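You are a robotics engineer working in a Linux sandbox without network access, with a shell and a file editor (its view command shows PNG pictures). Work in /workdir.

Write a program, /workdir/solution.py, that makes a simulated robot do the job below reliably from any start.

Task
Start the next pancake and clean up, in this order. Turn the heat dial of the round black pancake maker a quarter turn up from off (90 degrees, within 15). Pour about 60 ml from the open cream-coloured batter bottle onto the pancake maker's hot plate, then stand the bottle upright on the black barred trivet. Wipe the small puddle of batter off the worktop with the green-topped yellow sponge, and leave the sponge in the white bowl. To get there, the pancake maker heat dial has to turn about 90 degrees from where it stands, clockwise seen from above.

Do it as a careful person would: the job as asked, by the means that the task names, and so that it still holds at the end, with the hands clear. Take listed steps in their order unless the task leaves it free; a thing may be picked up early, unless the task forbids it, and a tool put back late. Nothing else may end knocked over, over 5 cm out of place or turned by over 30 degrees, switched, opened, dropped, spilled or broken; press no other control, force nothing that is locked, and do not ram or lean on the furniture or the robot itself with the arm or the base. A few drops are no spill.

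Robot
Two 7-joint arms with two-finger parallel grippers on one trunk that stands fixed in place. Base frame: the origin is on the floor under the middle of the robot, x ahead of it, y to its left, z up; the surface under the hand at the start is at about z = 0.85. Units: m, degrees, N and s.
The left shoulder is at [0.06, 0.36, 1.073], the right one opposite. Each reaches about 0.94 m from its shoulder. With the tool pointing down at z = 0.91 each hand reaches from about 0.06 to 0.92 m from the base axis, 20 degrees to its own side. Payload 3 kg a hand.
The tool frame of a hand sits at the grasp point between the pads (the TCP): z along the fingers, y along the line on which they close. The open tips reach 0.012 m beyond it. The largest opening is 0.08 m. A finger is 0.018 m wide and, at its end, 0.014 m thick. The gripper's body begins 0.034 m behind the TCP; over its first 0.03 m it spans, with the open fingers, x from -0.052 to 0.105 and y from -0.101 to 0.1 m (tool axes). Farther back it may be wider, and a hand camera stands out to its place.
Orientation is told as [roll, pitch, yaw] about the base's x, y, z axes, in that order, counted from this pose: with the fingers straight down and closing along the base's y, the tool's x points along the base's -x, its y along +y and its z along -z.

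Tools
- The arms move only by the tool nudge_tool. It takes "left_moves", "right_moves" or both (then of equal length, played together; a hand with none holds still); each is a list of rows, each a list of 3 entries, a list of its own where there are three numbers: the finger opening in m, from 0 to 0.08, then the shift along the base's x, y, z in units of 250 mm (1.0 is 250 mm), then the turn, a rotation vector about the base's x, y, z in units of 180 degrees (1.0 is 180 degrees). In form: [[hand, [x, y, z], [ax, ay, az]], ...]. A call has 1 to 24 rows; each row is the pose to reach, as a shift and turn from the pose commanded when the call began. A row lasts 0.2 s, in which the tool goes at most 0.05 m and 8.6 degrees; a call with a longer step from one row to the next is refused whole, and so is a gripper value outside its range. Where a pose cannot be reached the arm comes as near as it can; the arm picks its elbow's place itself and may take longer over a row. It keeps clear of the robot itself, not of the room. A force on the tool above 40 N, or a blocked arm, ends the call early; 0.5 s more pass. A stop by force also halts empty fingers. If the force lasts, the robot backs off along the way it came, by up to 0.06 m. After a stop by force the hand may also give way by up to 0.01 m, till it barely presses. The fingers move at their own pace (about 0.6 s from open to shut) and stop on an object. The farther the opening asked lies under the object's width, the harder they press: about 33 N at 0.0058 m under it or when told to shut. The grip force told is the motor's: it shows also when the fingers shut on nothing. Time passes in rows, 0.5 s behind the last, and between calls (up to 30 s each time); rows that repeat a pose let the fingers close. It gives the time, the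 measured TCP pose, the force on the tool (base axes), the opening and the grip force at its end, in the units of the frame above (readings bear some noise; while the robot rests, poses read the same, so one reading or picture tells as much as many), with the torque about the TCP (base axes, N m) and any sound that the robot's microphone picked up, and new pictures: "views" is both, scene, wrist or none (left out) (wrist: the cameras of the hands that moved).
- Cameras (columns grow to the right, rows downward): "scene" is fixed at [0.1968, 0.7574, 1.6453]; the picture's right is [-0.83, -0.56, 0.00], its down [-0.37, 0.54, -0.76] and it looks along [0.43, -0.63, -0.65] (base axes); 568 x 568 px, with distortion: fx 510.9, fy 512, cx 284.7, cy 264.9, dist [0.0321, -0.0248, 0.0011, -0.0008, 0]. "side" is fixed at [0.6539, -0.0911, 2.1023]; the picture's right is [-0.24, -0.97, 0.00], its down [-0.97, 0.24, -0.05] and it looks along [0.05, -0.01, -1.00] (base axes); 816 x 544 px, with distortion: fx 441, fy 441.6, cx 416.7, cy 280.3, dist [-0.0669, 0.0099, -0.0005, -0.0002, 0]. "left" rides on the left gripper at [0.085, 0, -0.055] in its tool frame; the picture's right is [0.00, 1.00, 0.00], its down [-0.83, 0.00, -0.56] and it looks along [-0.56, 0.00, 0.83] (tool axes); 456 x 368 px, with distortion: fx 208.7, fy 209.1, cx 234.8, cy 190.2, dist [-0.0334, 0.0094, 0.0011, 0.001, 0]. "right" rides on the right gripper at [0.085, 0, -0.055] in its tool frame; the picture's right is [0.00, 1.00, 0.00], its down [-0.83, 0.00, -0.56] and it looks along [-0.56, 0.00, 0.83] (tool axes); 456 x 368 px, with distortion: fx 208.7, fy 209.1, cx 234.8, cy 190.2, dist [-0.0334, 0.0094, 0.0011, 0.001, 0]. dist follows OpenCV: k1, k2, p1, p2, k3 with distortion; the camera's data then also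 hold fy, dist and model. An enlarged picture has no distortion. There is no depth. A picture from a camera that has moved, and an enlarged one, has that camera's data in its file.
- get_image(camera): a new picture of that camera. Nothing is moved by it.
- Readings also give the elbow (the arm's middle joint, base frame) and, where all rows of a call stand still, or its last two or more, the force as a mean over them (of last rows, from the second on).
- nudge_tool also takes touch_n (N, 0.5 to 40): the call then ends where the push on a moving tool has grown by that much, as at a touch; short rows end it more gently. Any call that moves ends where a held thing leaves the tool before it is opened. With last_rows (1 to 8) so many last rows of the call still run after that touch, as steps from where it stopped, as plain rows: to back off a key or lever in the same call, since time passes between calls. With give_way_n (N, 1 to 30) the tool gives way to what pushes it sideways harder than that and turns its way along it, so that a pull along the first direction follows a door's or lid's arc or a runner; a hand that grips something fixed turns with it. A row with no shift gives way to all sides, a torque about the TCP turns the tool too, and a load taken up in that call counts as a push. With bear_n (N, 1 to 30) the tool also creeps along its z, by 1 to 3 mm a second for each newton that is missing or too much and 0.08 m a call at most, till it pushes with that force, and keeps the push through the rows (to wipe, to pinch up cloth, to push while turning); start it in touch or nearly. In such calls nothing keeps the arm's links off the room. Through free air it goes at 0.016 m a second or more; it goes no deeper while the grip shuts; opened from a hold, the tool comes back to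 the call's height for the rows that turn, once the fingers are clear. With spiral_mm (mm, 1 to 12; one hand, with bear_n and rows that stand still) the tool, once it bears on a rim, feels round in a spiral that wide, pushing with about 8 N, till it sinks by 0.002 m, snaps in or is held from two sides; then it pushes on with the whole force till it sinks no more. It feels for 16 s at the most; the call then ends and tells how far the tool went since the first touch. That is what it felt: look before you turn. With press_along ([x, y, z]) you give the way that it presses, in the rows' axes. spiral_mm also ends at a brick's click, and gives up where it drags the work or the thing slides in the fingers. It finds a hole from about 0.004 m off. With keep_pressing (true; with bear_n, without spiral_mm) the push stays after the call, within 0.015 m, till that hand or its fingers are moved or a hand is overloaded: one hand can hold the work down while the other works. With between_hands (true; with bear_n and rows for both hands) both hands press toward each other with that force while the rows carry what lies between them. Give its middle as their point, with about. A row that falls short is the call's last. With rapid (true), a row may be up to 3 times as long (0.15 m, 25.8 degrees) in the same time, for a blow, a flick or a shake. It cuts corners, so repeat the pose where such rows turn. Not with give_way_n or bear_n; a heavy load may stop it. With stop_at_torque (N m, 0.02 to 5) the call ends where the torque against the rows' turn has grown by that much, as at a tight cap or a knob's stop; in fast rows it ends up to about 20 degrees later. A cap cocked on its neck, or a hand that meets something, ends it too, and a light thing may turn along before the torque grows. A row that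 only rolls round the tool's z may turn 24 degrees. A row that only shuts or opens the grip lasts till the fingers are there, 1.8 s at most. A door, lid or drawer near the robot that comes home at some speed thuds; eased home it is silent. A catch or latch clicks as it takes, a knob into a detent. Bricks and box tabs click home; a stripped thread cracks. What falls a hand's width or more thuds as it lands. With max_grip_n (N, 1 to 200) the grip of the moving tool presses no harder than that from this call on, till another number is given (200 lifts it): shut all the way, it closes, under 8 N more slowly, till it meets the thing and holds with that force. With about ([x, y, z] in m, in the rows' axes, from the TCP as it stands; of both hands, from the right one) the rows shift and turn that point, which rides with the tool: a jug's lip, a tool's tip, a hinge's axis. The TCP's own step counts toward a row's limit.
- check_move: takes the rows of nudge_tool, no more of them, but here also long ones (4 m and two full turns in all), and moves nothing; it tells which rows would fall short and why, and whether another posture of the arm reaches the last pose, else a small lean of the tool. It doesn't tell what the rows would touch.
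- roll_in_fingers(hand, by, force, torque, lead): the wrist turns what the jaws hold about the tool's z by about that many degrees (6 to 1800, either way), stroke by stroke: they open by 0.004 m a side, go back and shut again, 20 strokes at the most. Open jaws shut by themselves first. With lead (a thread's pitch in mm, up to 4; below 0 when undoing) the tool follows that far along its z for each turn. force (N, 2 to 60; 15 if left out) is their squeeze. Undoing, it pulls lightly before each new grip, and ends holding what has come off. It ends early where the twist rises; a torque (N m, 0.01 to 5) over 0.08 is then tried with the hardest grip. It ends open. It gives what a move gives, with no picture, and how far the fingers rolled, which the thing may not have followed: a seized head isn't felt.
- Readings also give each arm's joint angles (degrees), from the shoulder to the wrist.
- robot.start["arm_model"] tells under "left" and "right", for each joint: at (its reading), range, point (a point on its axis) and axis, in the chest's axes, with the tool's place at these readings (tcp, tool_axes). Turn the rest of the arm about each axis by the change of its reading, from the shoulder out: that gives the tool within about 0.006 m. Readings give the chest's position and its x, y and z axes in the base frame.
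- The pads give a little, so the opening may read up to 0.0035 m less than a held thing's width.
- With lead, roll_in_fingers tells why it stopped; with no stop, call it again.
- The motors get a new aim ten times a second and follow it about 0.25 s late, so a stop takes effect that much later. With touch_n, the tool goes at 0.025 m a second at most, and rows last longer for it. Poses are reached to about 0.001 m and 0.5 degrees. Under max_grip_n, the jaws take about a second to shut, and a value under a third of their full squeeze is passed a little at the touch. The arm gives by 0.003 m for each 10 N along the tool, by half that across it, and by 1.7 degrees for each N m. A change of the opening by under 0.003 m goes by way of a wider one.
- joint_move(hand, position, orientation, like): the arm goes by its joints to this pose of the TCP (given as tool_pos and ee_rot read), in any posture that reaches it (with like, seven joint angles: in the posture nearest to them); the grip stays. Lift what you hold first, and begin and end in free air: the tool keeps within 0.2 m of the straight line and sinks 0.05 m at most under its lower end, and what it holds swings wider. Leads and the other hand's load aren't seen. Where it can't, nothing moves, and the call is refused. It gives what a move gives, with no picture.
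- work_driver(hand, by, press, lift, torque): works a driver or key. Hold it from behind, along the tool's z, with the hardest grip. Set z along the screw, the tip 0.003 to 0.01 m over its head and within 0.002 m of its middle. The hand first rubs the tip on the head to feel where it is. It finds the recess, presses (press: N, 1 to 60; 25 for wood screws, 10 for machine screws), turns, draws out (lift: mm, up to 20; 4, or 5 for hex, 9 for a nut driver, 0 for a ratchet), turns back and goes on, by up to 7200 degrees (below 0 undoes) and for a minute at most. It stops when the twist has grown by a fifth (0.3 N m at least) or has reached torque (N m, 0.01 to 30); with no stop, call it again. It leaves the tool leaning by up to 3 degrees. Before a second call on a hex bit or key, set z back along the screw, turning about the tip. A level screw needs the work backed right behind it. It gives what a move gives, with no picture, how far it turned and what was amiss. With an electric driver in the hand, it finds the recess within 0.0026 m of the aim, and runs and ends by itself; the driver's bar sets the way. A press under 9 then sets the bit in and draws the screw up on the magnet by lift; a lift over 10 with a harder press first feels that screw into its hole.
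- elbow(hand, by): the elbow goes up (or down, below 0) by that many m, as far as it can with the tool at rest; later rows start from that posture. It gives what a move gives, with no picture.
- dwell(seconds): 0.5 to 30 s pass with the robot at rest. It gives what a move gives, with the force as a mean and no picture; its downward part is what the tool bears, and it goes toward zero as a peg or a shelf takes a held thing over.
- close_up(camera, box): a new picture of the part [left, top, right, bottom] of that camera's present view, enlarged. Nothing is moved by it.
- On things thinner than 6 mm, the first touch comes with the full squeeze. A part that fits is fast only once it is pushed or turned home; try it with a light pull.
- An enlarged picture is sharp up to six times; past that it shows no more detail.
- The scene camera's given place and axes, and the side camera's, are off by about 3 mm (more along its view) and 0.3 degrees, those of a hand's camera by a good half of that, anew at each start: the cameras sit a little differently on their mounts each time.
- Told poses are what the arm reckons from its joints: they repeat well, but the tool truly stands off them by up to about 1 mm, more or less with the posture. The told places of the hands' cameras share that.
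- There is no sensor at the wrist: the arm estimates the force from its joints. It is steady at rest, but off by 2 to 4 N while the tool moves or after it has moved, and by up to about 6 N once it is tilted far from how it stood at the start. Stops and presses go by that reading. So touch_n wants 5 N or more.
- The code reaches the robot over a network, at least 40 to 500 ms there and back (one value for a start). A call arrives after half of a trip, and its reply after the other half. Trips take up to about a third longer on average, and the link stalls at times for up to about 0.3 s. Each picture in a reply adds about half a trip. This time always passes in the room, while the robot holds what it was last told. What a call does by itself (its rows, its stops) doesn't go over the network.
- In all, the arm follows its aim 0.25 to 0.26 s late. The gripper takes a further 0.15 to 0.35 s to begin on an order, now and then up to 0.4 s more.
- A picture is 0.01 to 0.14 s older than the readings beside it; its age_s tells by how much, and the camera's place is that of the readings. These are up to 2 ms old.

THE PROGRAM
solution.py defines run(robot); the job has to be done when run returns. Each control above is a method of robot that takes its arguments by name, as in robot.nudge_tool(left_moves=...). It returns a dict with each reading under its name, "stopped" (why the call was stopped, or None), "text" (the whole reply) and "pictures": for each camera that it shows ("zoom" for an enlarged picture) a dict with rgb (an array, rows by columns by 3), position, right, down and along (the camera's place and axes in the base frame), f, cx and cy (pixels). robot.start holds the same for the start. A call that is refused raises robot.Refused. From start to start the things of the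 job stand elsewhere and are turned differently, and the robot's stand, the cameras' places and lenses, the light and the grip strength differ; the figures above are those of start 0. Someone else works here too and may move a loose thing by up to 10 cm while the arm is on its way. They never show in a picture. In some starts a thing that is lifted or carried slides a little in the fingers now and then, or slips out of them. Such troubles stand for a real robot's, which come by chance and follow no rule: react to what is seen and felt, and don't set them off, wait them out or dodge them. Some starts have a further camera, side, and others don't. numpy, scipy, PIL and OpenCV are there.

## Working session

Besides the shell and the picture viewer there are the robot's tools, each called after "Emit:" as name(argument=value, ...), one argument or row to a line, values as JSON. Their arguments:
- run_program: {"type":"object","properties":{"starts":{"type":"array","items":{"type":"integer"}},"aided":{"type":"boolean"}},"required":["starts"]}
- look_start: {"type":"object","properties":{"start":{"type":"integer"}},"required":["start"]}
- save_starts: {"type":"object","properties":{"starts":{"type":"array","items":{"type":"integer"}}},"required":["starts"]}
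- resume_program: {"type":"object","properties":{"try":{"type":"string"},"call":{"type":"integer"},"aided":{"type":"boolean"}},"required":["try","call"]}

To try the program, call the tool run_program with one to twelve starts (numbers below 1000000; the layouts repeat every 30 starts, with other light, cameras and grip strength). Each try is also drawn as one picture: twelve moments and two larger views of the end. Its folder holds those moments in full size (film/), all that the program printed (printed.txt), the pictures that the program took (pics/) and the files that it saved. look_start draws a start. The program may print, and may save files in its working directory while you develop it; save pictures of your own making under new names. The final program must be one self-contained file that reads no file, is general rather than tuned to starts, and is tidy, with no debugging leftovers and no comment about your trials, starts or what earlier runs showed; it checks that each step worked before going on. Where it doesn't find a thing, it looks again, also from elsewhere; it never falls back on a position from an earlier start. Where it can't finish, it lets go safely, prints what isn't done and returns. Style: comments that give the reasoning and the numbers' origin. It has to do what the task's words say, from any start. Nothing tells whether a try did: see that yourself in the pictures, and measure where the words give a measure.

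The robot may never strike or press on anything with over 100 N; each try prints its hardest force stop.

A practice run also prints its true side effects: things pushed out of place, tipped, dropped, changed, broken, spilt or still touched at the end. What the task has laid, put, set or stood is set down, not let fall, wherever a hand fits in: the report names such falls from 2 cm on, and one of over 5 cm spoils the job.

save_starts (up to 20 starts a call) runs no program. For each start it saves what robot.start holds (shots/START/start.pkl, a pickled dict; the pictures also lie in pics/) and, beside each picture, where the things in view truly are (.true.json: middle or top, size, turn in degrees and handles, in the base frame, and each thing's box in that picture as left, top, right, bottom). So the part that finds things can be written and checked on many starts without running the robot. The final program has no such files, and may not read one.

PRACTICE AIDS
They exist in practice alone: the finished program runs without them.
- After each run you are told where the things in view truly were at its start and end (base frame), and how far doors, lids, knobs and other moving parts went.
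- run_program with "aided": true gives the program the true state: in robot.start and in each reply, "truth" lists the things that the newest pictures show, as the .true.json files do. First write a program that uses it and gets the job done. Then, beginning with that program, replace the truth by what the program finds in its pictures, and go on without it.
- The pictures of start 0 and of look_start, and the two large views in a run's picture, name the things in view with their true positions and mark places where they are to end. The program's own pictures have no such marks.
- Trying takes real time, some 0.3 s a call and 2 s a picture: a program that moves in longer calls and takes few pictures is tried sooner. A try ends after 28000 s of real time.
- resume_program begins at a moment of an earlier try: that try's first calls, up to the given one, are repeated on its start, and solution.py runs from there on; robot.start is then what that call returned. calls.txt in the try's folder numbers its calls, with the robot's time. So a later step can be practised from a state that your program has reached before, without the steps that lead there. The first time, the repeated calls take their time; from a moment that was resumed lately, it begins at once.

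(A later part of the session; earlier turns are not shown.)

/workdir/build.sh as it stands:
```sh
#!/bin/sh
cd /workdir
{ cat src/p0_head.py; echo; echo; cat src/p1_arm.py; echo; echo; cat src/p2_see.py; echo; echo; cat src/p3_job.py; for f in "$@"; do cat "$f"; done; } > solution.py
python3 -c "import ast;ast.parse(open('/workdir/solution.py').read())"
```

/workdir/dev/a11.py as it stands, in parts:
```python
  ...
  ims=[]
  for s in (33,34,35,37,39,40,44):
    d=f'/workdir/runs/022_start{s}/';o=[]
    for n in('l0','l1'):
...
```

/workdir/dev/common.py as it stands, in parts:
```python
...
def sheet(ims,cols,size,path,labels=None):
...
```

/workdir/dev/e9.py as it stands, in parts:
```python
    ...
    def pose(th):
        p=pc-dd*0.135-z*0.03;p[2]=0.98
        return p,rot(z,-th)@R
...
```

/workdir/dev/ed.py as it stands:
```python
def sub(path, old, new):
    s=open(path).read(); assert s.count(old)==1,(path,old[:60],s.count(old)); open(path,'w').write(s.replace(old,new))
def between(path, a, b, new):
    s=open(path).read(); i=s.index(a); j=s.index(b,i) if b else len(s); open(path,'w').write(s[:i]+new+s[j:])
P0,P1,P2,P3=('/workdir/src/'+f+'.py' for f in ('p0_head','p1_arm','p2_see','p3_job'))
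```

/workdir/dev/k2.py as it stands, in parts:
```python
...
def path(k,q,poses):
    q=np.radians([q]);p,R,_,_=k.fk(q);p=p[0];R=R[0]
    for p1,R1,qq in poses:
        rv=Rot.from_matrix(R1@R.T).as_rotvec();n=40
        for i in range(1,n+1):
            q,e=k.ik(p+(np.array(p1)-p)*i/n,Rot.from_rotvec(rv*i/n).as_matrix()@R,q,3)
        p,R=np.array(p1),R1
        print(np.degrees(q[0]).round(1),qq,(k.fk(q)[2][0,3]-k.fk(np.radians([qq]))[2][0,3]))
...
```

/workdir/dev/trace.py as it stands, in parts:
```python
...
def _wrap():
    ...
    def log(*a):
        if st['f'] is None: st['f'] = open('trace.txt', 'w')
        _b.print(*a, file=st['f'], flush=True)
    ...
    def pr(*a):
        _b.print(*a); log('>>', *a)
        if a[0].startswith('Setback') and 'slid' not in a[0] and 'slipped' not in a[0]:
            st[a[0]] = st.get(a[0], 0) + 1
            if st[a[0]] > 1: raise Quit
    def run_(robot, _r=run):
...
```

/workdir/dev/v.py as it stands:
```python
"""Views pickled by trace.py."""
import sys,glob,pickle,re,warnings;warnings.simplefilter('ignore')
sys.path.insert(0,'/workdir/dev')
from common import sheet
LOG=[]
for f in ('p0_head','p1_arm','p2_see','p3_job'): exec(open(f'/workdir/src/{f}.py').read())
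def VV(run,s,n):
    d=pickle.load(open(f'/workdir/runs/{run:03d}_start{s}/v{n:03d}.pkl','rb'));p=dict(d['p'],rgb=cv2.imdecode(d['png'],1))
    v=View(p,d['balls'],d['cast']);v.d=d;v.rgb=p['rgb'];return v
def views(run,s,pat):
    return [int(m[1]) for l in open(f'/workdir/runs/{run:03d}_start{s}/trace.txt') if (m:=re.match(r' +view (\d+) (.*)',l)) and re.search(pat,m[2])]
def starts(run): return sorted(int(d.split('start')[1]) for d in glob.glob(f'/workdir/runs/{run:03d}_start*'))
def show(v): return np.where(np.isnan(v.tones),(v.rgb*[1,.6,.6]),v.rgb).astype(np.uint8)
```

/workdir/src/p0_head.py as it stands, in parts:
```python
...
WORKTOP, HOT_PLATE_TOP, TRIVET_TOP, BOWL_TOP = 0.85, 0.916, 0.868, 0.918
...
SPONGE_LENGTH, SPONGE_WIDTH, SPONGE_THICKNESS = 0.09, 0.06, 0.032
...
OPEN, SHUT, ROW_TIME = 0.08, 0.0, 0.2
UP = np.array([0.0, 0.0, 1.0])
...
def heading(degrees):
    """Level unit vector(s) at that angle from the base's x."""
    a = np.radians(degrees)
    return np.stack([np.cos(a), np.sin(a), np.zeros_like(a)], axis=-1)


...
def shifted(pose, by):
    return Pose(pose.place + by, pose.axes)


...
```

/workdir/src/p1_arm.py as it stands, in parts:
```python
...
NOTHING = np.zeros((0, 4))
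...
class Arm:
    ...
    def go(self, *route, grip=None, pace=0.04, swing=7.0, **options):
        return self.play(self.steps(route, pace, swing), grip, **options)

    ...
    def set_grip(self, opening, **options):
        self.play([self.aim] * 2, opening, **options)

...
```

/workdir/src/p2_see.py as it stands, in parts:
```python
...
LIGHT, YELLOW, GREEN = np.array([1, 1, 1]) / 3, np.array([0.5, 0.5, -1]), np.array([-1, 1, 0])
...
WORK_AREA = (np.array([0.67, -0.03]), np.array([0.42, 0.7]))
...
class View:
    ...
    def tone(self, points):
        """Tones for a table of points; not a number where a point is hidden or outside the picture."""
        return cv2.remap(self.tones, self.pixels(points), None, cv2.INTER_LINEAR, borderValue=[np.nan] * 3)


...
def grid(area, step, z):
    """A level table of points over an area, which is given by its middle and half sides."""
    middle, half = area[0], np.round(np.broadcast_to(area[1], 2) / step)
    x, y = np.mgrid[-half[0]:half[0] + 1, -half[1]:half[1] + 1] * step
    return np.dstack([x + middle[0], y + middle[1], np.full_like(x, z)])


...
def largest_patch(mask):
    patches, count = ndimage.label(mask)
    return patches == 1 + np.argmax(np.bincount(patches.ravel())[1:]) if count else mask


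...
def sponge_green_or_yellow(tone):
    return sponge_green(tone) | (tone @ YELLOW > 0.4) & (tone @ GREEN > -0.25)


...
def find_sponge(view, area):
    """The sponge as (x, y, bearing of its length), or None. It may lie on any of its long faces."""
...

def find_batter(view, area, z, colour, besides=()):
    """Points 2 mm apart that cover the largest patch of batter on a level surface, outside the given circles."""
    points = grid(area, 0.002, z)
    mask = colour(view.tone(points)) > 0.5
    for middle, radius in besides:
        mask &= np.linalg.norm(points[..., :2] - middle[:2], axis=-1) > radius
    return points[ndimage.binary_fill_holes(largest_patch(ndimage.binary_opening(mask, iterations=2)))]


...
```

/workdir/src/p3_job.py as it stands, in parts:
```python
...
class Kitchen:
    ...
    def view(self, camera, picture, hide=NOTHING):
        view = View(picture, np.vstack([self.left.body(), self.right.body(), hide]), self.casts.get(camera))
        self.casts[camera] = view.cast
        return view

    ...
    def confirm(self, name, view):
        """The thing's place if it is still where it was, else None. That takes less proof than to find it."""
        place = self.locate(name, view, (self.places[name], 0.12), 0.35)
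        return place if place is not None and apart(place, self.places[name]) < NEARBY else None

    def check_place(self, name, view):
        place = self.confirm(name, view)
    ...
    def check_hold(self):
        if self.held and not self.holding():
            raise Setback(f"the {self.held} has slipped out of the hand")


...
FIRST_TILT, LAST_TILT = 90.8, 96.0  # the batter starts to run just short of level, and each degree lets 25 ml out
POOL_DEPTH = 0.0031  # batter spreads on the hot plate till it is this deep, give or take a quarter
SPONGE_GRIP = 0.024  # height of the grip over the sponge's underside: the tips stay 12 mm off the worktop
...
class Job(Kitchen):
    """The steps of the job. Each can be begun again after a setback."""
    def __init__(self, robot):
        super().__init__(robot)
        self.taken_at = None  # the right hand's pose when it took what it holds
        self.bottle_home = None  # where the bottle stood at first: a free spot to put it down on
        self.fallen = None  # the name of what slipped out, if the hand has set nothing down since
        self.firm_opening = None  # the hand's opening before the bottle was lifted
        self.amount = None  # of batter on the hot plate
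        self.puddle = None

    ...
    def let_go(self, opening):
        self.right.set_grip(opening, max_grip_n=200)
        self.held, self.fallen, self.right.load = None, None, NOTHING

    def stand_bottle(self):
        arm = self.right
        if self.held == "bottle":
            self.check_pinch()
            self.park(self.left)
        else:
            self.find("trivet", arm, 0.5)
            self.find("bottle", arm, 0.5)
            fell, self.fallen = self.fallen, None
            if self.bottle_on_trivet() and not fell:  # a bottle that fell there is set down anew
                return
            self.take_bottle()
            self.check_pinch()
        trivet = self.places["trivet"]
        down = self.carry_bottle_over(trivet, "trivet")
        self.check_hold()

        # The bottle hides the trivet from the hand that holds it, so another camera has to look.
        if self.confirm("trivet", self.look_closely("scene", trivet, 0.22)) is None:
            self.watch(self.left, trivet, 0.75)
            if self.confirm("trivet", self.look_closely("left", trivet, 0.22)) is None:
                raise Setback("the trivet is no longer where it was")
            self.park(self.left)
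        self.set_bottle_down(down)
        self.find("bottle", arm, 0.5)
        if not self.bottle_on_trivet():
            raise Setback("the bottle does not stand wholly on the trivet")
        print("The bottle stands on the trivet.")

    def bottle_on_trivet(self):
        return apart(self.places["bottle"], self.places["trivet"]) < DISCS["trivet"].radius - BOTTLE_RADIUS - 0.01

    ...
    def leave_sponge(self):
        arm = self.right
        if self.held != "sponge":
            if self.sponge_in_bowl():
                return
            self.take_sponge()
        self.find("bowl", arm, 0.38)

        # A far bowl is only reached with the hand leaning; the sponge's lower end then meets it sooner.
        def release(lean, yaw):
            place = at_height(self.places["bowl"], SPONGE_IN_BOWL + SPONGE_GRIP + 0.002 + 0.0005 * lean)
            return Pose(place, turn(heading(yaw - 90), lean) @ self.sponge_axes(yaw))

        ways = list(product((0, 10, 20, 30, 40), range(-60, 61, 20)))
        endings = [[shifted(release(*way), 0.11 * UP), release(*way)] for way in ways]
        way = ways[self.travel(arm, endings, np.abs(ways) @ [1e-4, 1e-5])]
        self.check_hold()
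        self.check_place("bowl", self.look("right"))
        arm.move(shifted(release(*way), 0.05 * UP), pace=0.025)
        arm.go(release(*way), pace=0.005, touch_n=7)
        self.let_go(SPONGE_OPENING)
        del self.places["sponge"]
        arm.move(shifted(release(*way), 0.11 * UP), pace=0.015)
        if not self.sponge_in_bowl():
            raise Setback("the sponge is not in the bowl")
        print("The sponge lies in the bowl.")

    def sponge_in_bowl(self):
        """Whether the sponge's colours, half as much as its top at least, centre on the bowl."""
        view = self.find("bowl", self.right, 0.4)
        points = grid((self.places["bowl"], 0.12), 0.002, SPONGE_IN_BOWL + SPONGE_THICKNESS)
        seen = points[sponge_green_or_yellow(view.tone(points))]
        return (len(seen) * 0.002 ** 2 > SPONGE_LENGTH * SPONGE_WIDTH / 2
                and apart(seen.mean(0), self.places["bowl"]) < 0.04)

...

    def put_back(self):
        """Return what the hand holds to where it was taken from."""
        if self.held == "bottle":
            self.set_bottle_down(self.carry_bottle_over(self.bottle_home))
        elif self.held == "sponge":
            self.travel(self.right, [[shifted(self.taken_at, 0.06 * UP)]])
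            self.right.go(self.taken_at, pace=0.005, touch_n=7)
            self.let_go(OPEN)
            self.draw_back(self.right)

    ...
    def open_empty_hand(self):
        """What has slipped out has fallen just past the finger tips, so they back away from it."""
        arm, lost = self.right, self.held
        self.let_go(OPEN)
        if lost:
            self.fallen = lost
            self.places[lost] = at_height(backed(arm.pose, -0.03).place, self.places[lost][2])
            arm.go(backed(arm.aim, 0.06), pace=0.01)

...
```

```bash
cd /workdir && ./build.sh && sed -e 's/for s in (33,34,35,37,39,40,44)/for s in starts(29)/; s/022_start/029_start/' dev/a11.py > dev/a15.py && python3 dev/a15.py | cut -c1-160; for s in 54 59 65; do echo == $s; sed -n '/DROPPED/,$p' runs/029_start$s/trace.txt | grep -v "^      t\|park\|dinner\|trivet\|bottle\|maker" | cut -c1-150 | head -n 22; done
```

```text
45 l0 [[252.6, 205.4, 46.0], [241.4, 206.4, 46.2], [264.0, 207.4, 45.7]] [np.float64(1.2178), np.float64(1.2178), np.float64(1.2178)]
45 l1 [[253.4, 210.5, 43.0], [243.3, 210.6, 42.9], [265.8, 210.6, 42.9]] [np.float64(1.2182), np.float64(1.218), np.float64(1.2176)]
    [62. 67. 57.] pool 55.7
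46 l0 [[248.6, 207.2, 45.7], [236.8, 207.0, 45.8], [260.4, 207.8, 45.5]] [np.float64(1.2182), np.float64(1.2174), np.float64(1.2174)]
46 l1 [[248.6, 206.5, 42.8], [237.6, 206.4, 42.7], [258.5, 206.0, 42.7]] [np.float64(1.2179), np.float64(1.2178), np.float64(1.2176)]
    [60. 63. 57.] pool 60.3
47 l0 [[253.8, 214.4, 46.2], [242.6, 214.4, 46.5], [265.8, 212.2, 46.1]] [np.float64(1.2183), np.float64(1.2183), np.float64(1.2185)]
47 l1 [[254.8, 210.5, 43.4], [244.2, 210.3, 43.7], [265.4, 210.0, 43.0]] [np.float64(1.2177), np.float64(1.2179), np.float64(1.2173)]
    [56. 57. 63.] pool 57.2
49 l0 [[253.2, 210.0, 46.0], [240.0, 211.4, 46.0], [263.6, 210.8, 45.9]] [np.float64(1.2174), np.float64(1.2177), np.float64(1.2178)]
49 l1 [[256.2, 208.5, 42.9], [242.5, 209.5, 43.2], [266.2, 207.5, 42.8]] [np.float64(1.2179), np.float64(1.2176), np.float64(1.2169)]
    [63. 58. 64.] pool 61.5
54 l0 [[249.5, 214.0, 45.3], [237.0, 213.6, 45.4], [261.2, 213.4, 45.1]] [np.float64(1.2184), np.float64(1.2179), np.float64(1.2178)]
54 l1 [[252.2, 212.8, 42.3], [241.8, 214.6, 42.3], [263.4, 213.2, 42.2]] [np.float64(1.2178), np.float64(1.2183), np.float64(1.2182)]
    [64. 66. 62.] pool 65.1
59 l0 [[253.0, 210.6, 45.7], [242.0, 212.2, 45.9], [265.5, 211.8, 45.5]] [np.float64(1.2171), np.float64(1.2176), np.float64(1.2171)]
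59 l1 [[256.4, 212.7, 42.6], [243.6, 213.6, 42.7], [266.4, 213.2, 42.5]] [np.float64(1.2186), np.float64(1.2182), np.float64(1.2181)]
    [65. 67. 62.] pool 59.1
62 l0 [[251.0, 203.4, 46.8], [238.5, 201.4, 46.5], [262.4, 201.5, 46.6]] [np.float64(1.2183), np.float64(1.2175), np.float64(1.2175)]
62 l1 [[250.8, 199.6, 43.6], [239.8, 197.8, 43.0], [260.0, 200.8, 43.1]] [np.float64(1.2184), np.float64(1.2183), np.float64(1.2192)]
    [65. 70. 71.] pool 61.5
65 l0 [[253.3, 202.8, 46.1], [242.5, 202.8, 46.0], [266.4, 202.4, 45.9]] [np.float64(1.2174), np.float64(1.2175), np.float64(1.2174)]
65 l1 [[253.8, 204.5, 43.1], [241.8, 206.5, 43.1], [263.5, 204.6, 42.8]] [np.float64(1.2185), np.float64(1.2183), np.float64(1.2183)]
    [61. 58. 64.] pool 56.7
66 l0 [[248.0, 199.0, 45.3], [236.4, 199.0, 45.3], [258.5, 197.5, 45.3]] [np.float64(1.2188), np.float64(1.2187), np.float64(1.2185)]
66 l1 [[249.4, 204.0, 41.8], [239.4, 201.8, 42.0], [260.6, 201.2, 42.0]] [np.float64(1.2191), np.float64(1.2193), np.float64(1.2192)]
    [74. 72. 69.] pool 66.8
67 l0 [[249.8, 215.3, 46.1], [237.7, 214.8, 46.0], [261.2, 213.3, 46.0]] [np.float64(1.2177), np.float64(1.2176), np.float64(1.2167)]
67 l1 [[248.4, 212.2, 43.3], [238.2, 211.8, 43.2], [258.8, 211.6, 43.0]] [np.float64(1.2181), np.float64(1.2182), np.float64(1.2181)]
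    [57. 57. 63.] pool 54.1
== 54
>> DROPPED at [ 0.8001 -0.4271  1.1519]
>> Setback: the sponge has slipped out of the hand.
  travel watch/r [] q[-3. 24. -4. 78.  3. 67. -7.] [ 0.7816 -0.4278  1.1393]
   view 40 right find sponge_in_bowl
    locate bowl 0.6 [ 0.9193 -0.4273  0.918 ] [0.84]
  travel watch/r [] q[  -3.   34.    7.   52.  -21.   85. -118.] [ 0.8016 -0.4069  1.2186]
   view 41 right find take_sponge
    locate bowl 0.6 [ 0.923 -0.43   0.918] [0.862]
    locate sponge 0.6 [   0.7991   -0.4278 -168.8675] 
  travel take_sponge/r [] q[ -4.  34.  -2.  84.   5.  53. -20.] [ 0.799  -0.4278  0.9935]
   view 42 right take_sponge leave_sponge
    locate sponge 0.35 None 
>> Setback: the sponge is no longer where it was.
  travel watch/r [] q[-3. 26. -4. 75.  3. 68. -7.] [ 0.7874 -0.4303  1.1397]
   view 43 right find sponge_in_bowl
    locate bowl 0.6 [ 0.9167 -0.4273  0.918 ] [0.701]
    locate sponge 0.6 [   0.8057   -0.4278 -178.489 ] 
  travel watch/r [] q[-3. 29. -4. 56.  1. 98. -7.] [ 0.7323 -0.4269  1.2121]
   view 44 right find take_sponge
    locate bowl 0.6 [ 0.918 -0.428  0.918] [0.855]
    locate sponge 0.6 [   0.8041   -0.4281 -179.0686] 
  travel take_sponge/r [] q[ -19.   43.   21.   68.  -15.   71. -180.] [ 0.8042 -0.4282  0.9935]
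== 59
>> DROPPED at [ 0.5259 -0.0098  1.119 ]
>> Setback: the sponge has slipped out of the hand.
  travel watch/r [] q[ 22.  22.  14.  66.   6. 108.  37.] [ 0.5477 -0.0095  1.2186]
   view 36 right find take_sponge
    locate sponge 0.6 [   0.5242   -0.0055 -177.3352] 
  travel take_sponge/r [] q[ 24.  11.  14. 116.  -3.  53.  37.] [ 0.5242 -0.0055  0.9942]
   view 37 right take_sponge wipe
    locate sponge 0.35 None 
>> Setback: the sponge is no longer where it was.
  travel watch/r [] q[ 23.  22.  12.  65.   6. 108.  37.] [ 0.5471 -0.0058  1.2184]
   view 38 right find take_sponge
    locate sponge 0.6 [   0.5243   -0.0057 -177.705 ] 
  travel take_sponge/r [] q[ 26.  11.  12. 116.  -3.  53.  37.] [ 0.5244 -0.0059  0.9943]
   view 39 right take_sponge wipe
    locate sponge 0.35 None 
>> Setback: the sponge is no longer where it was.
== 65
>> DROPPED at [ 0.7776 -0.4251  1.1508]
>> Setback: the sponge has slipped out of the hand.
  travel watch/r [] q[-6. 20. -0. 84.  1. 65. -6.] [ 0.7605 -0.4273  1.14  ]
   view 38 right find sponge_in_bowl
    locate bowl 0.6 [ 0.8953 -0.4273  0.918 ] [0.831]
    locate sponge 0.6 [   0.7757   -0.4295 -177.3256] 
  travel watch/r [] q[-6. 20. -1. 69. -0. 94. -6.] [ 0.7019 -0.4295  1.2125]
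   view 39 right find take_sponge
    locate bowl 0.6 [ 0.895 -0.428  0.918] [0.834]
    locate sponge 0.6 [   0.7757   -0.43   -177.8671] 
  travel take_sponge/r [] q[ -21.   37.   21.   80.  -14.   66. -181.] [ 0.7764 -0.4299  0.9942]
   view 40 right take_sponge leave_sponge
    locate sponge 0.35 [   0.7736   -0.4264 -175.7632] 
   view 41 right take_sponge leave_sponge
    locate sponge 0.35 None 
>> Setback: the sponge is no longer where it was.
  travel watch/r [] q[-13.  20.   9.  84.  -2.  65.  -5.] [ 0.7597 -0.4278  1.1394]
   view 42 right find sponge_in_bowl
    locate bowl 0.6 [ 0.8953 -0.4273  0.918 ] [0.842]
    locate sponge 0.6 [   0.7761   -0.4295 -177.7052] 
  travel watch/r [] q[-12.  21.   8.  69.  -3.  94.  -4.] [ 0.7028 -0.4291  1.2125]
   view 43 right find take_sponge
```

```bash
cd /workdir && sed -i 's/^POOL_DEPTH = 0.0031/POOL_DEPTH = 0.0032/' src/p3_job.py && cat > /tmp/e2.py <<'E'
import sys; sys.path.insert(0,'/workdir/dev')
from v import *
L=[(54,40),(54,41),(54,42),(59,36),(59,37),(65,40),(65,41)]+[(s,views(29,s,'.')[-1]) for s in (66,45,46,47,49)]
sheet([VV(29,s,n).rgb for s,n in L],3,(456,368),'/tmp/a.png',L)
E
python3 /tmp/e2.py
```

```text
(no output)
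```

View /tmp/a.png

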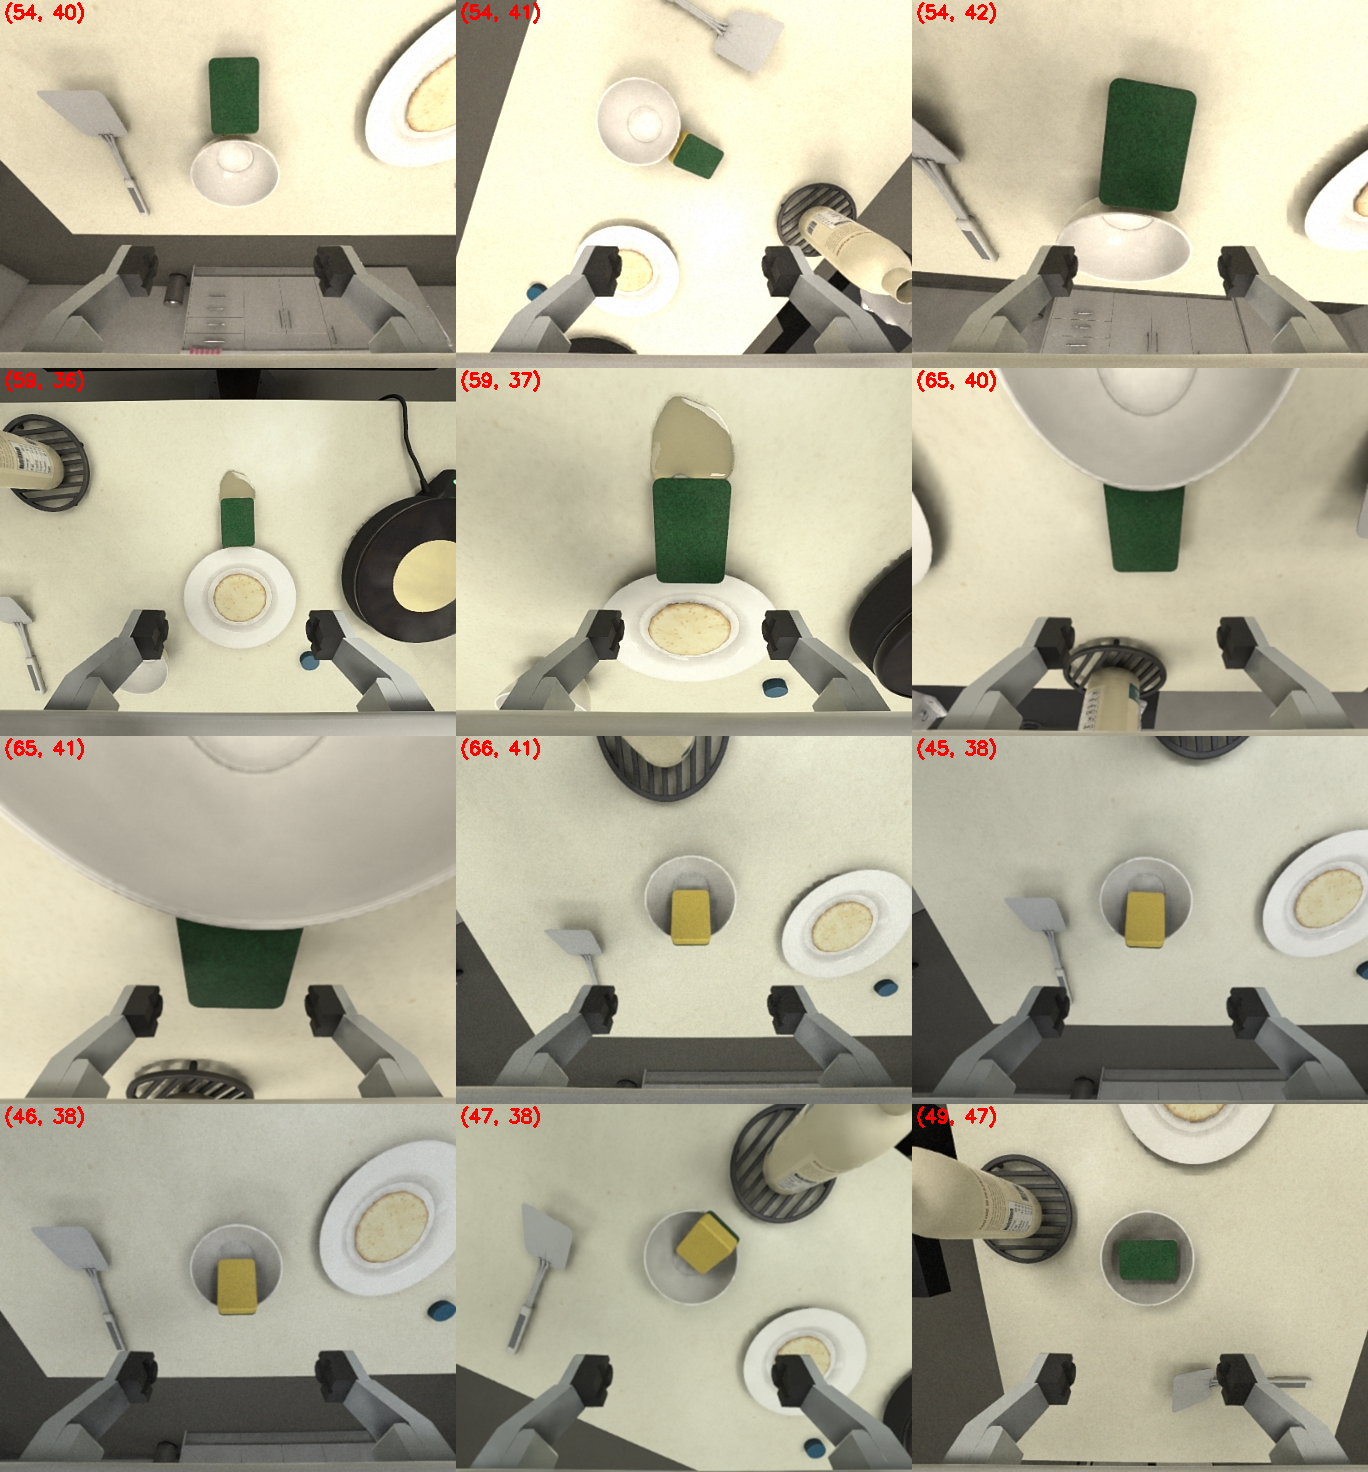

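```bash
cd /workdir && cat > /tmp/ed6.py <<'E'
import sys,re; sys.path.insert(0,'/workdir/dev')
from ed import *
sub(P2,'''def find_batter(view''','''def sponge_covers(view, place):
    """Whether the sponge shows at that place, even if it leans on something or is half hidden."""
    return sponge_green_or_yellow(view.tone(grid((place, 0.02), 0.004, WORKTOP + SPONGE_THICKNESS))).mean() > 0.25


def find_batter(view''')
sub(P3,'''0.12), 0.35)
''','''0.12), 0.35)
        if name == "sponge" and place is None and sponge_covers(view, self.places[name]):
            return self.places[name]
''')
sub(P3,'''            fell, self.fallen = self.fallen, None
            if self.bottle_on_trivet() and not fell:  # a bottle that fell there is set down anew
''','''            if self.may_stay(self.bottle_on_trivet()):
''')
sub(P3,'''            if self.sponge_in_bowl():
                return
''','''            if self.may_stay(self.sponge_in_bowl()):
                return
''')
sub(P3,"self.fallen = None  # the name of what slipped out, if the hand has set nothing down since","self.fallen = False  # whether what the hand held last has slipped out")
sub(P3,"self.held, self.fallen, self.right.load = None, None, NOTHING","self.held, self.fallen, self.right.load = None, False, NOTHING")
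sub(P3,"self.fallen = lost","self.fallen = True")
sub(P3,'''    def put_back(self):''','''    def may_stay(self, in_place):
        """Whether a thing needs no more handling. If it has fallen into place, one try is made to set it down anew."""
        fell, self.fallen = self.fallen, False
        return in_place and not fell

    def put_back(self):''')
E
python3 /tmp/ed6.py; cat > /tmp/e2.py <<'E'
import sys; sys.path.insert(0,'/workdir/dev')
from v import *
K=Job.__new__(Job)
for s,n in [(54,42),(59,37),(65,40),(65,41)]:
    v=VV(29,s,n); K.places=v.d['places']; print(s,n,K.confirm('sponge',v),sponge_green_or_yellow(v.tone(grid((K.places['sponge'], 0.02), 0.004, .882))).mean())
for s in (66,45,46,47,49): print(s,find_sponge(VV(29,s,views(29,s,'.')[-1]),WORK_AREA))
# does the sponge shift in the hand between views?
for run in (26,28):
  for s in starts(run):
    o=[]
    for n in views(run,s,'right (batter_on|find leave|leave)'):
        v=VV(run,s,n)
        if v.d['held']!='sponge': continue
        c=np.log(v.rgb+5.)-v.cast; m=largest_patch((c@GREEN>.25)); yy,xx=np.nonzero(m); o.append(f"{np.percentile(yy,1):.0f},{xx.mean():.0f}/{v.d['opening']*1000:.0f}")
    print(run,s,*o)
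E
python3 /tmp/e2.py; for s in 54 59 65 66 47; do echo $s; grep -B2 DROPPED runs/029_start$s/trace.txt | head -n 2| cut -c1-80; done; tail -n 3 runs/029_start54/calls.txt | cut -c1-200
```

```text
54 42 [   0.79907971   -0.42776935 -168.8675191 ] 1.0
59 37 [ 5.24173107e-01 -5.48589645e-03 -1.77335235e+02] 1.0
65 40 [   0.77361959   -0.42637975 -175.76315881] 1.0
65 41 [   0.77361959   -0.42637975 -175.76315881] 1.0
66 None
45 None
46 None
47 [  0.64601667  -0.40103575 159.70157243]
49 [  0.73025167  -0.38248346 179.58228483]
26 45 191,236/32 192,236/32 192,236/32 192,236/32
26 46 190,237/39 190,237/39 190,237/39 190,237/39
26 47 178,236/32 179,235/32 179,236/32 179,236/32
26 48 191,231/32 191,231/32 192,231/32 192,231/32
26 49 174,234/32 174,234/32 175,234/32 174,234/32
26 50 191,232/30 192,231/30 192,231/30 192,232/30
26 51 192,230/31 192,230/31 193,230/31 193,230/31
26 52 196,233/38 195,233/37 196,233/37 196,233/37
26 53 187,237/32 187,237/32 188,238/32 188,238/32
26 54 187,236/33 188,236/33 188,236/33 188,236/33 188,236/33 189,236/33 189,236/33
26 55 190,234/30 191,233/30 192,233/30 192,234/30
26 56 193,231/32 193,230/32 193,231/32 194,230/32
28 54 187,236/33 187,236/33 188,236/33 188,236/33
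28 55 191,234/30 192,234/30 192,234/30 193,234/30
28 57 191,234/37 191,234/37 192,236/37 191,235/37
28 58 192,233/32 192,232/32 192,233/32 193,233/32
28 59 193,237/32 193,237/32 194,237/32 194,237/32
28 61 191,236/33 192,236/33 192,236/33 192,236/33
28 62 192,232/31 192,232/31 192,233/31 192,233/31
28 63 192,234/32 192,233/31 193,234/31 193,233/31
28 64 188,232/31 188,232/31 189,232/31 189,232/31
28 65 187,233/32 188,233/32 189,233/32 190,233/32
28 66 193,237/32 193,237/32 193,238/32 193,237/32
28 67 193,236/38 193,236/38 192,237/38 194,236/38
54
      t235.4 r [ 0.8001 -0.4271  1.1519] F[ 0.5 -0.4  1.2] o0.0796/0.0796  ['hea
      t241.1 r [ 0.8001 -0.4271  1.1519] F[ 0.6 -0.5  1.2] o0.0000/0.0000  
59
      t261.8 r [ 0.5259 -0.0098  1.119 ] F[ 0.8 -1.5 -0.5] o0.0797/0.0797  ['hea
      t268.0 r [ 0.5259 -0.0098  1.119 ] F[ 0.5 -1.8 -0.4] o0.0000/0.0000  
65
      t257.7 r [ 0.7776 -0.4251  1.1508] F[ 0.4 -0.5  0.9] o0.0799/0.0799  ['hea
      t263.5 r [ 0.7776 -0.4251  1.1508] F[ 0.2 -0.5  1. ] o0.0000/0.0000  
66
      t244.3 r [ 0.7367 -0.4612  1.1716] F[-0.3 -0.8 -1.1] o0.0799/0.0799  ['hea
      t249.3 r [ 0.7367 -0.4612  1.1715] F[-0.8 -1.  -1. ] o0.0000/0.0000  
47
      t249.8 r [ 0.7287 -0.4117  1.1688] F[0.3 0.7 0.1] o0.0799/0.0799  ['heard:
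      t254.6 r [ 0.7287 -0.4117  1.1688] F[0.3 0.6 0.6] o0.0000/0.0000  
198 293.6 s nudge_tool
199 294.4 s nudge_tool
200 294.4 s get_image
```

```bash
cd /workdir && cat > dev/x5.py <<'E'


def _exp():
    # practice of the recoveries: wrong beliefs stand in for moved things, an opened hand for a slip
    import sys
    bw, lv, sb, fd, st = Job.batter_on_worktop, Job.leave_sponge, Job.stand_bottle, Job.find, {}
    key = lambda self: int(self.robot.start['left_tool_pos'][0] * 1e4)
    def once(k):
        r = k not in st; st[k] = 1; return r
    def drop(self):
        g = self.right.grip
        self.right.set_grip(OPEN); print('DROPPED at', self.right.pose.place)
        self.right.opening = 0
    def shift(self, name):
        rng = np.random.default_rng(key(self) + len(name))
        d = rng.uniform(.04, .09) * heading(rng.uniform(90, 270) if name == 'bowl' else rng.uniform(0, 360))
        self.places[name] = self.places[name] + d; print('SHIFT', name, d[:2].round(2))
    def find(self, name, *a):
        r = fd(self, name, *a)
        if sys._getframe(1).f_code.co_name in ('take_bottle', 'take_sponge', 'leave_sponge') and once(name): shift(self, name)
        return r
    def bw_(self, *a):
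        r = bw(self, *a)
        if self.held == 'sponge' and key(self) % 2 and once('s'): drop(self); self.check_hold()
        return r
    def lv_(self):
        if once('s'):
            self.find('bowl', self.right, 0.38); drop(self); self.check_hold()
        lv(self)
    def sb_(self):
        if once('trivet'): shift(self, 'trivet')
        sb(self)
    sd = Job.set_bottle_down
    def sd_(self, down):
        if key(self) // 2 % 2 and once('b'):
            self.right.go(shifted(down, 0.06 * UP), pace=.01); drop(self); self.check_hold()
        sd(self, down)
    Job.batter_on_worktop, Job.leave_sponge, Job.stand_bottle, Job.find, Job.set_bottle_down = bw_, lv_, sb_, find, sd_
_exp()
E
sed -i 's/if st\[a\[0\]\] > 1: raise Quit/if st[a[0]] > 2: raise Quit/' dev/trace.py; ./build.sh dev/x5.py dev/trace.py
```

```text
(no output)
```

Emit:
run_program(
  starts=[54,59,65,47,66,62,67,49],
)

```text
start 54: the program ran to its end; ended at 442 s after 285 calls; force stops 0; side effects: none; picture: runs/030_start54/film.png
truly, at the start (base frame, m): pancake maker heat dial middle [0.556, 0.341, 0.894], turned to 0.0 degrees (shut 0.0, open 180.0); batter bottle middle [0.449, -0.013, 0.956], turned -81.0 degrees; pancake maker middle [0.709, 0.295, 0.883], turned 163.0 degrees; trivet middle [0.491, -0.437, 0.859], turned 73.0 degrees; sponge middle [0.485, -0.25, 0.866]; cereal bowl middle [0.923, -0.428, 0.884], turned -52.0 degrees
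truly, at the end (base frame, m): pancake maker heat dial middle [0.556, 0.341, 0.894], turned to 89.5 degrees (shut 0.0, open 180.0); batter bottle middle [0.489, -0.437, 0.974], turned -149.0 degrees; pancake maker middle [0.709, 0.295, 0.883], turned 163.0 degrees; trivet middle [0.491, -0.437, 0.859], turned 73.0 degrees; sponge middle [0.929, -0.428, 0.891]; cereal bowl middle [0.923, -0.428, 0.884], turned -52.0 degrees; grey turner middle [0.945, -0.65, 0.879], turned 180.0 degrees; pancake middle [0.806, -0.1, 0.86]; dinner plate middle [0.805, -0.1, 0.861], turned 180.0 degrees
truly, parts that move: pancake maker heat dial turns from 0 (shut) to 180 (open) degrees: 0 at the start, 0 to 89.5 on the way, 89.5 at the end
The heat dial stands at 89 degrees.
SHIFT bottle [ 0.04 -0.04]
Setback: the bottle is no longer where it was.
About 58 ml of batter are on the hot plate.
SHIFT trivet [ 0.04 -0.04]
Setback: the trivet is no longer where it was.
The bottle stands on the trivet.
SHIFT sponge [ 0.04 -0.04]
Setback: the sponge is no longer where it was.
The puddle is wiped up.
DROPPED at [ 0.8012 -0.4283  1.1518]
Setback: the sponge has slipped out of the hand.
SHIFT bowl [-0.05  0.06]
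Setback: the bowl is no longer where it was.
The sponge lies in the bowl.
The job is done.

start 59: the program ran to its end; ended at 532 s after 273 calls; force stops 0; side effects: none; picture: runs/030_start59/film.png
truly, at the start (base frame, m): pancake maker heat dial middle [0.456, 0.441, 0.894], turned to 0.0 degrees (shut 0.0, open 180.0); batter bottle middle [0.367, 0.068, 0.956], turned 77.0 degrees; pancake maker middle [0.609, 0.395, 0.883], turned 163.0 degrees; trivet middle [0.416, -0.392, 0.859], turned 96.0 degrees; sponge middle [0.54, -0.1, 0.866]; cereal bowl middle [0.854, -0.237, 0.884], turned 108.0 degrees; pancake middle [0.706, 0.0, 0.86]; dinner plate middle [0.705, 0.0, 0.861], turned 180.0 degrees
truly, at the end (base frame, m): pancake maker heat dial middle [0.456, 0.441, 0.894], turned to 90.1 degrees (shut 0.0, open 180.0); batter bottle middle [0.411, -0.393, 0.974], turned 26.0 degrees; pancake maker middle [0.609, 0.395, 0.883], turned 163.0 degrees; trivet middle [0.416, -0.392, 0.859], turned 96.0 degrees; sponge middle [0.861, -0.237, 0.891]; cereal bowl middle [0.854, -0.237, 0.884], turned 108.0 degrees; pancake middle [0.706, 0.0, 0.86]; dinner plate middle [0.705, 0.0, 0.861], turned 180.0 degrees; grey turner middle [0.845, -0.55, 0.879], turned 180.0 degrees
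truly, parts that move: pancake maker heat dial turns from 0 (shut) to 180 (open) degrees: 0 at the start, 0 to 90.1 on the way, 90.1 at the end; second tool unit drawer slides from 0 (shut) to 475 (open) mm: 0 at the start, 0 to 0 on the way, 0 at the end
The heat dial stands at 90 degrees.
SHIFT bottle [ 0.05 -0.05]
Setback: the bottle is no longer where it was.
About 58 ml of batter are on the hot plate.
SHIFT trivet [ 0.05 -0.05]
Setback: the trivet is no longer where it was.
The bottle stands on the trivet.
SHIFT sponge [ 0.05 -0.05]
Setback: the sponge is no longer where it was.
DROPPED at [ 0.5247 -0.0098  1.1198]
Setback: the sponge has slipped out of the hand.
The puddle is wiped up.
SHIFT bowl [-0.   -0.05]
Setback: the bowl is no longer where it was.
The sponge lies in the bowl.
The job is done.

start 65: the program ran to its end; ended at 446 s after 281 calls; force stops 0; side effects: none; picture: runs/030_start65/film.png
truly, at the start (base frame, m): pancake maker heat dial middle [0.556, 0.341, 0.894], turned to 0.0 degrees (shut 0.0, open 180.0); batter bottle middle [0.477, -0.008, 0.956], turned 9.0 degrees; pancake maker middle [0.709, 0.295, 0.883], turned 163.0 degrees; trivet middle [0.486, -0.385, 0.859], turned -27.0 degrees; sponge middle [0.64, -0.2, 0.866]; cereal bowl middle [0.898, -0.426, 0.884], turned 149.0 degrees
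truly, at the end (base frame, m): pancake maker heat dial middle [0.556, 0.341, 0.894], turned to 88.9 degrees (shut 0.0, open 180.0); batter bottle middle [0.484, -0.386, 0.974], turned -19.0 degrees; pancake maker middle [0.709, 0.295, 0.883], turned 163.0 degrees; trivet middle [0.486, -0.385, 0.859], turned -27.0 degrees; sponge middle [0.902, -0.423, 0.891]; cereal bowl middle [0.898, -0.426, 0.884], turned 149.0 degrees; grey turner middle [0.945, -0.65, 0.879], turned 180.0 degrees; pancake middle [0.806, -0.1, 0.86]; dinner plate middle [0.805, -0.1, 0.861], turned 180.0 degrees
truly, parts that move: pancake maker heat dial turns from 0 (shut) to 180 (open) degrees: 0 at the start, 0 to 89.2 on the way, 88.9 at the end; second tool unit drawer slides from 0 (shut) to 475 (open) mm: 0 at the start, 0 to 0 on the way, 0 at the end
The heat dial stands at 88 degrees.
SHIFT bottle [-0.05  0.01]
Setback: the bottle is no longer where it was.
About 56 ml of batter are on the hot plate.
SHIFT trivet [-0.05  0.01]
Setback: the trivet is no longer where it was.
DROPPED at [ 0.4602 -0.      1.0057]
The bottle stands on the trivet.
SHIFT sponge [-0.05  0.01]
Setback: the sponge is no longer where it was.
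The puddle is wiped up.
DROPPED at [ 0.7779 -0.4249  1.1515]
Setback: the sponge has slipped out of the hand.
SHIFT bowl [-0.02 -0.06]
Setback: the bowl is no longer where it was.
The sponge lies in the bowl.
The job is done.

start 47: the program ran to its end; ended at 374 s after 250 calls; force stops 0; side effects: sponge tipped; sponge was dropped, not set down; picture: runs/030_start47/film.png
truly, at the start (base frame, m): pancake maker heat dial middle [0.506, 0.341, 0.894], turned to 0.0 degrees (shut 0.0, open 180.0); batter bottle middle [0.397, -0.045, 0.956], turned -43.0 degrees; pancake maker middle [0.659, 0.295, 0.883], turned 163.0 degrees; trivet middle [0.475, -0.356, 0.859], turned -9.0 degrees; sponge middle [0.59, -0.2, 0.866]; cereal bowl middle [0.68, -0.415, 0.884], turned 0.0 degrees; pancake middle [0.756, -0.1, 0.86]; dinner plate middle [0.755, -0.1, 0.861], turned 180.0 degrees
truly, at the end (base frame, m): pancake maker heat dial middle [0.506, 0.341, 0.894], turned to 89.7 degrees (shut 0.0, open 180.0); batter bottle middle [0.477, -0.354, 0.974], turned -57.0 degrees; pancake maker middle [0.659, 0.295, 0.883], turned 163.0 degrees; trivet middle [0.475, -0.356, 0.859], turned -9.0 degrees; sponge middle [0.65, -0.417, 0.903]; cereal bowl middle [0.68, -0.415, 0.884], turned 0.0 degrees; pancake middle [0.756, -0.1, 0.86]; dinner plate middle [0.755, -0.1, 0.861], turned 180.0 degrees
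truly, parts that move: pancake maker heat dial turns from 0 (shut) to 180 (open) degrees: 0 at the start, 0 to 89.7 on the way, 89.7 at the end
The heat dial stands at 90 degrees.
SHIFT bottle [-0.01  0.07]
Setback: the bottle is no longer where it was.
About 63 ml of batter are on the hot plate.
SHIFT trivet [-0.01  0.07]
Setback: the trivet is no longer where it was.
The bottle stands on the trivet.
SHIFT sponge [-0.01  0.07]
Setback: the sponge is no longer where it was.
The puddle is wiped up.
DROPPED at [ 0.729  -0.4129  1.1687]
Setback: the sponge has slipped out of the hand.
Setback: the right arm has no clear way.
The job is done.

start 66: the program ran to its end; ended at 439 s after 263 calls; force stops 0; side effects: batter tipped; spilled 165 ml or g; batter is still touched; sponge was laid on the spill, not wiped over it; something was spilt; picture: runs/030_start66/film.png
truly, at the start (base frame, m): pancake maker heat dial middle [0.606, 0.292, 0.894], turned to 0.0 degrees (shut 0.0, open 180.0); batter bottle middle [0.484, -0.143, 0.956], turned -179.0 degrees; pancake maker middle [0.759, 0.245, 0.883], turned 163.0 degrees; trivet middle [0.539, -0.502, 0.859], turned -180.0 degrees; sponge middle [0.568, -0.301, 0.866]; cereal bowl middle [0.772, -0.465, 0.884], turned 101.0 degrees
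truly, at the end (base frame, m): pancake maker heat dial middle [0.606, 0.292, 0.894], turned to 89.1 degrees (shut 0.0, open 180.0); batter bottle middle [0.556, 0.049, 1.214], turned 97.0 degrees; pancake maker middle [0.759, 0.245, 0.883], turned 163.0 degrees; trivet middle [0.539, -0.502, 0.859], turned 180.0 degrees; sponge middle [0.568, -0.301, 0.866]; cereal bowl middle [0.772, -0.465, 0.884], turned 101.0 degrees
truly, parts that move: pancake maker heat dial turns from 0 (shut) to 180 (open) degrees: 0 at the start, 0 to 89.3 on the way, 89.1 at the end
The heat dial stands at 88 degrees.
SHIFT bottle [-0.07 -0.04]
Setback: the bottle is no longer where it was.
About 62 ml of batter are on the hot plate.
SHIFT trivet [-0.07 -0.04]
Setback: the trivet is no longer where it was.
DROPPED at [ 0.4682 -0.1416  1.0044]
Setback: the bottle is no longer where it was.
Setback: the bottle is not to be seen.
Setback: the bottle is not to be seen.
Setback: the bottle is not to be seen.

start 62: the program ran to its end; ended at 387 s after 264 calls; force stops 0; side effects: none; picture: runs/030_start62/film.png
truly, at the start (base frame, m): pancake maker heat dial middle [0.606, 0.292, 0.894], turned to 0.0 degrees (shut 0.0, open 180.0); batter bottle middle [0.505, -0.081, 0.956], turned 140.0 degrees; pancake maker middle [0.759, 0.245, 0.883], turned 163.0 degrees; trivet middle [0.556, -0.421, 0.859], turned 86.0 degrees; sponge middle [0.69, -0.25, 0.866]; cereal bowl middle [0.806, -0.496, 0.884], turned -64.0 degrees
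truly, at the end (base frame, m): pancake maker heat dial middle [0.606, 0.292, 0.894], turned to 89.4 degrees (shut 0.0, open 180.0); batter bottle middle [0.551, -0.42, 0.974], turned 166.0 degrees; pancake maker middle [0.759, 0.245, 0.883], turned 163.0 degrees; trivet middle [0.556, -0.421, 0.859], turned 86.0 degrees; sponge middle [0.809, -0.498, 0.891]; cereal bowl middle [0.806, -0.496, 0.884], turned -64.0 degrees
truly, parts that move: pancake maker heat dial turns from 0 (shut) to 180 (open) degrees: 0 at the start, 0 to 89.4 on the way, 89.4 at the end
The heat dial stands at 88 degrees.
SHIFT bottle [0.07 0.02]
Setback: the bottle is no longer where it was.
About 60 ml of batter are on the hot plate.
SHIFT trivet [0.07 0.02]
Setback: the trivet is no longer where it was.
The bottle stands on the trivet.
SHIFT sponge [0.07 0.02]
Setback: the right arm has no clear way.
DROPPED at [ 0.6678 -0.1602  1.1193]
Setback: the sponge has slipped out of the hand.
The puddle is wiped up.
SHIFT bowl [-0.04  0.01]
Setback: the bowl is no longer where it was.
The sponge lies in the bowl.
The job is done.

start 67: the program ran to its end; ended at 540 s after 363 calls; force stops 0; side effects: batter was dropped, not set down; sponge was dropped, not set down; picture: runs/030_start67/film.png
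truly, at the start (base frame, m): pancake maker heat dial middle [0.556, 0.342, 0.894], turned to 0.0 degrees (shut 0.0, open 180.0); batter bottle middle [0.441, 0.002, 0.956], turned -36.0 degrees; pancake maker middle [0.709, 0.295, 0.883], turned 163.0 degrees; trivet middle [0.513, -0.412, 0.859], turned -131.0 degrees; sponge middle [0.497, -0.219, 0.866]; cereal bowl middle [0.896, -0.342, 0.884], turned 100.0 degrees
truly, at the end (base frame, m): pancake maker heat dial middle [0.556, 0.342, 0.894], turned to 89.5 degrees (shut 0.0, open 180.0); batter bottle middle [0.512, -0.411, 0.974], turned -157.0 degrees; pancake maker middle [0.709, 0.295, 0.883], turned 163.0 degrees; trivet middle [0.513, -0.412, 0.859], turned -131.0 degrees; sponge middle [0.901, -0.347, 0.892]; cereal bowl middle [0.896, -0.342, 0.884], turned 100.0 degrees; pancake middle [0.806, -0.1, 0.86]; dinner plate middle [0.805, -0.1, 0.861], turned 180.0 degrees
truly, parts that move: pancake maker heat dial turns from 0 (shut) to 180 (open) degrees: 0 at the start, 0 to 89.5 on the way, 89.5 at the end
Setback: the fingers have not got the dial's bar.
Setback: the left arm did not get through: stopped in row 8 (left hand): the force on the tool changed by as much as was asked; the commanded pose now lies on the row's line, as far along as the tool got.
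Setback: the left arm did not get through: stopped in row 8 (left hand): the force on the tool changed by as much as was asked; the commanded pose now lies on the row's line, as far along as the tool got.
The heat dial stands at 89 degrees.
SHIFT bottle [-0.01  0.05]
Setback: the bottle is no longer where it was.
About 57 ml of batter are on the hot plate.
SHIFT trivet [-0.01  0.05]
Setback: the trivet is no longer where it was.
DROPPED at [ 0.4329 -0.0163  1.0042]
The bottle stands on the trivet.
SHIFT sponge [-0.01  0.05]
Setback: the sponge is no longer where it was.
DROPPED at [ 0.6191 -0.1095  1.1195]
Setback: the sponge has slipped out of the hand.
The puddle is wiped up.
SHIFT bowl [-0.04 -0.03]
Setback: the bowl is no longer where it was.
The sponge lies in the bowl.
The job is done.

start 49: the program ran to its end; ended at 401 s after 266 calls; force stops 0; side effects: none; picture: runs/030_start49/film.png
truly, at the start (base frame, m): pancake maker heat dial middle [0.556, 0.342, 0.894], turned to 0.0 degrees (shut 0.0, open 180.0); batter bottle middle [0.443, -0.135, 0.956], turned -119.0 degrees; pancake maker middle [0.709, 0.295, 0.883], turned 163.0 degrees; trivet middle [0.51, -0.3, 0.859], turned -180.0 degrees; sponge middle [0.64, -0.2, 0.866]; cereal bowl middle [0.732, -0.379, 0.884], turned -133.0 degrees
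truly, at the end (base frame, m): pancake maker heat dial middle [0.556, 0.342, 0.894], turned to 90.0 degrees (shut 0.0, open 180.0); batter bottle middle [0.507, -0.301, 0.974], turned -108.0 degrees; pancake maker middle [0.709, 0.295, 0.883], turned 163.0 degrees; trivet middle [0.51, -0.3, 0.859], turned 180.0 degrees; sponge middle [0.733, -0.38, 0.89]; cereal bowl middle [0.732, -0.379, 0.884], turned -133.0 degrees; pancake middle [0.806, -0.1, 0.86]; dinner plate middle [0.805, -0.1, 0.861], turned 180.0 degrees
truly, parts that move: pancake maker heat dial turns from 0 (shut) to 180 (open) degrees: 0 at the start, 0 to 90 on the way, 90 at the end
The heat dial stands at 90 degrees.
SHIFT bottle [ 0.05 -0.02]
Setback: the bottle is no longer where it was.
About 61 ml of batter are on the hot plate.
SHIFT trivet [ 0.05 -0.02]
Setback: the trivet is no longer where it was.
DROPPED at [ 0.4235 -0.1273  1.0048]
The bottle stands on the trivet.
SHIFT sponge [ 0.05 -0.02]
Setback: the right arm has no clear way.
DROPPED at [ 0.6224 -0.1104  1.1189]
Setback: the sponge has slipped out of the hand.
The puddle is wiped up.
SHIFT bowl [-0.02  0.05]
Setback: the bowl is no longer where it was.
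The sponge lies in the bowl.
The job is done.
```

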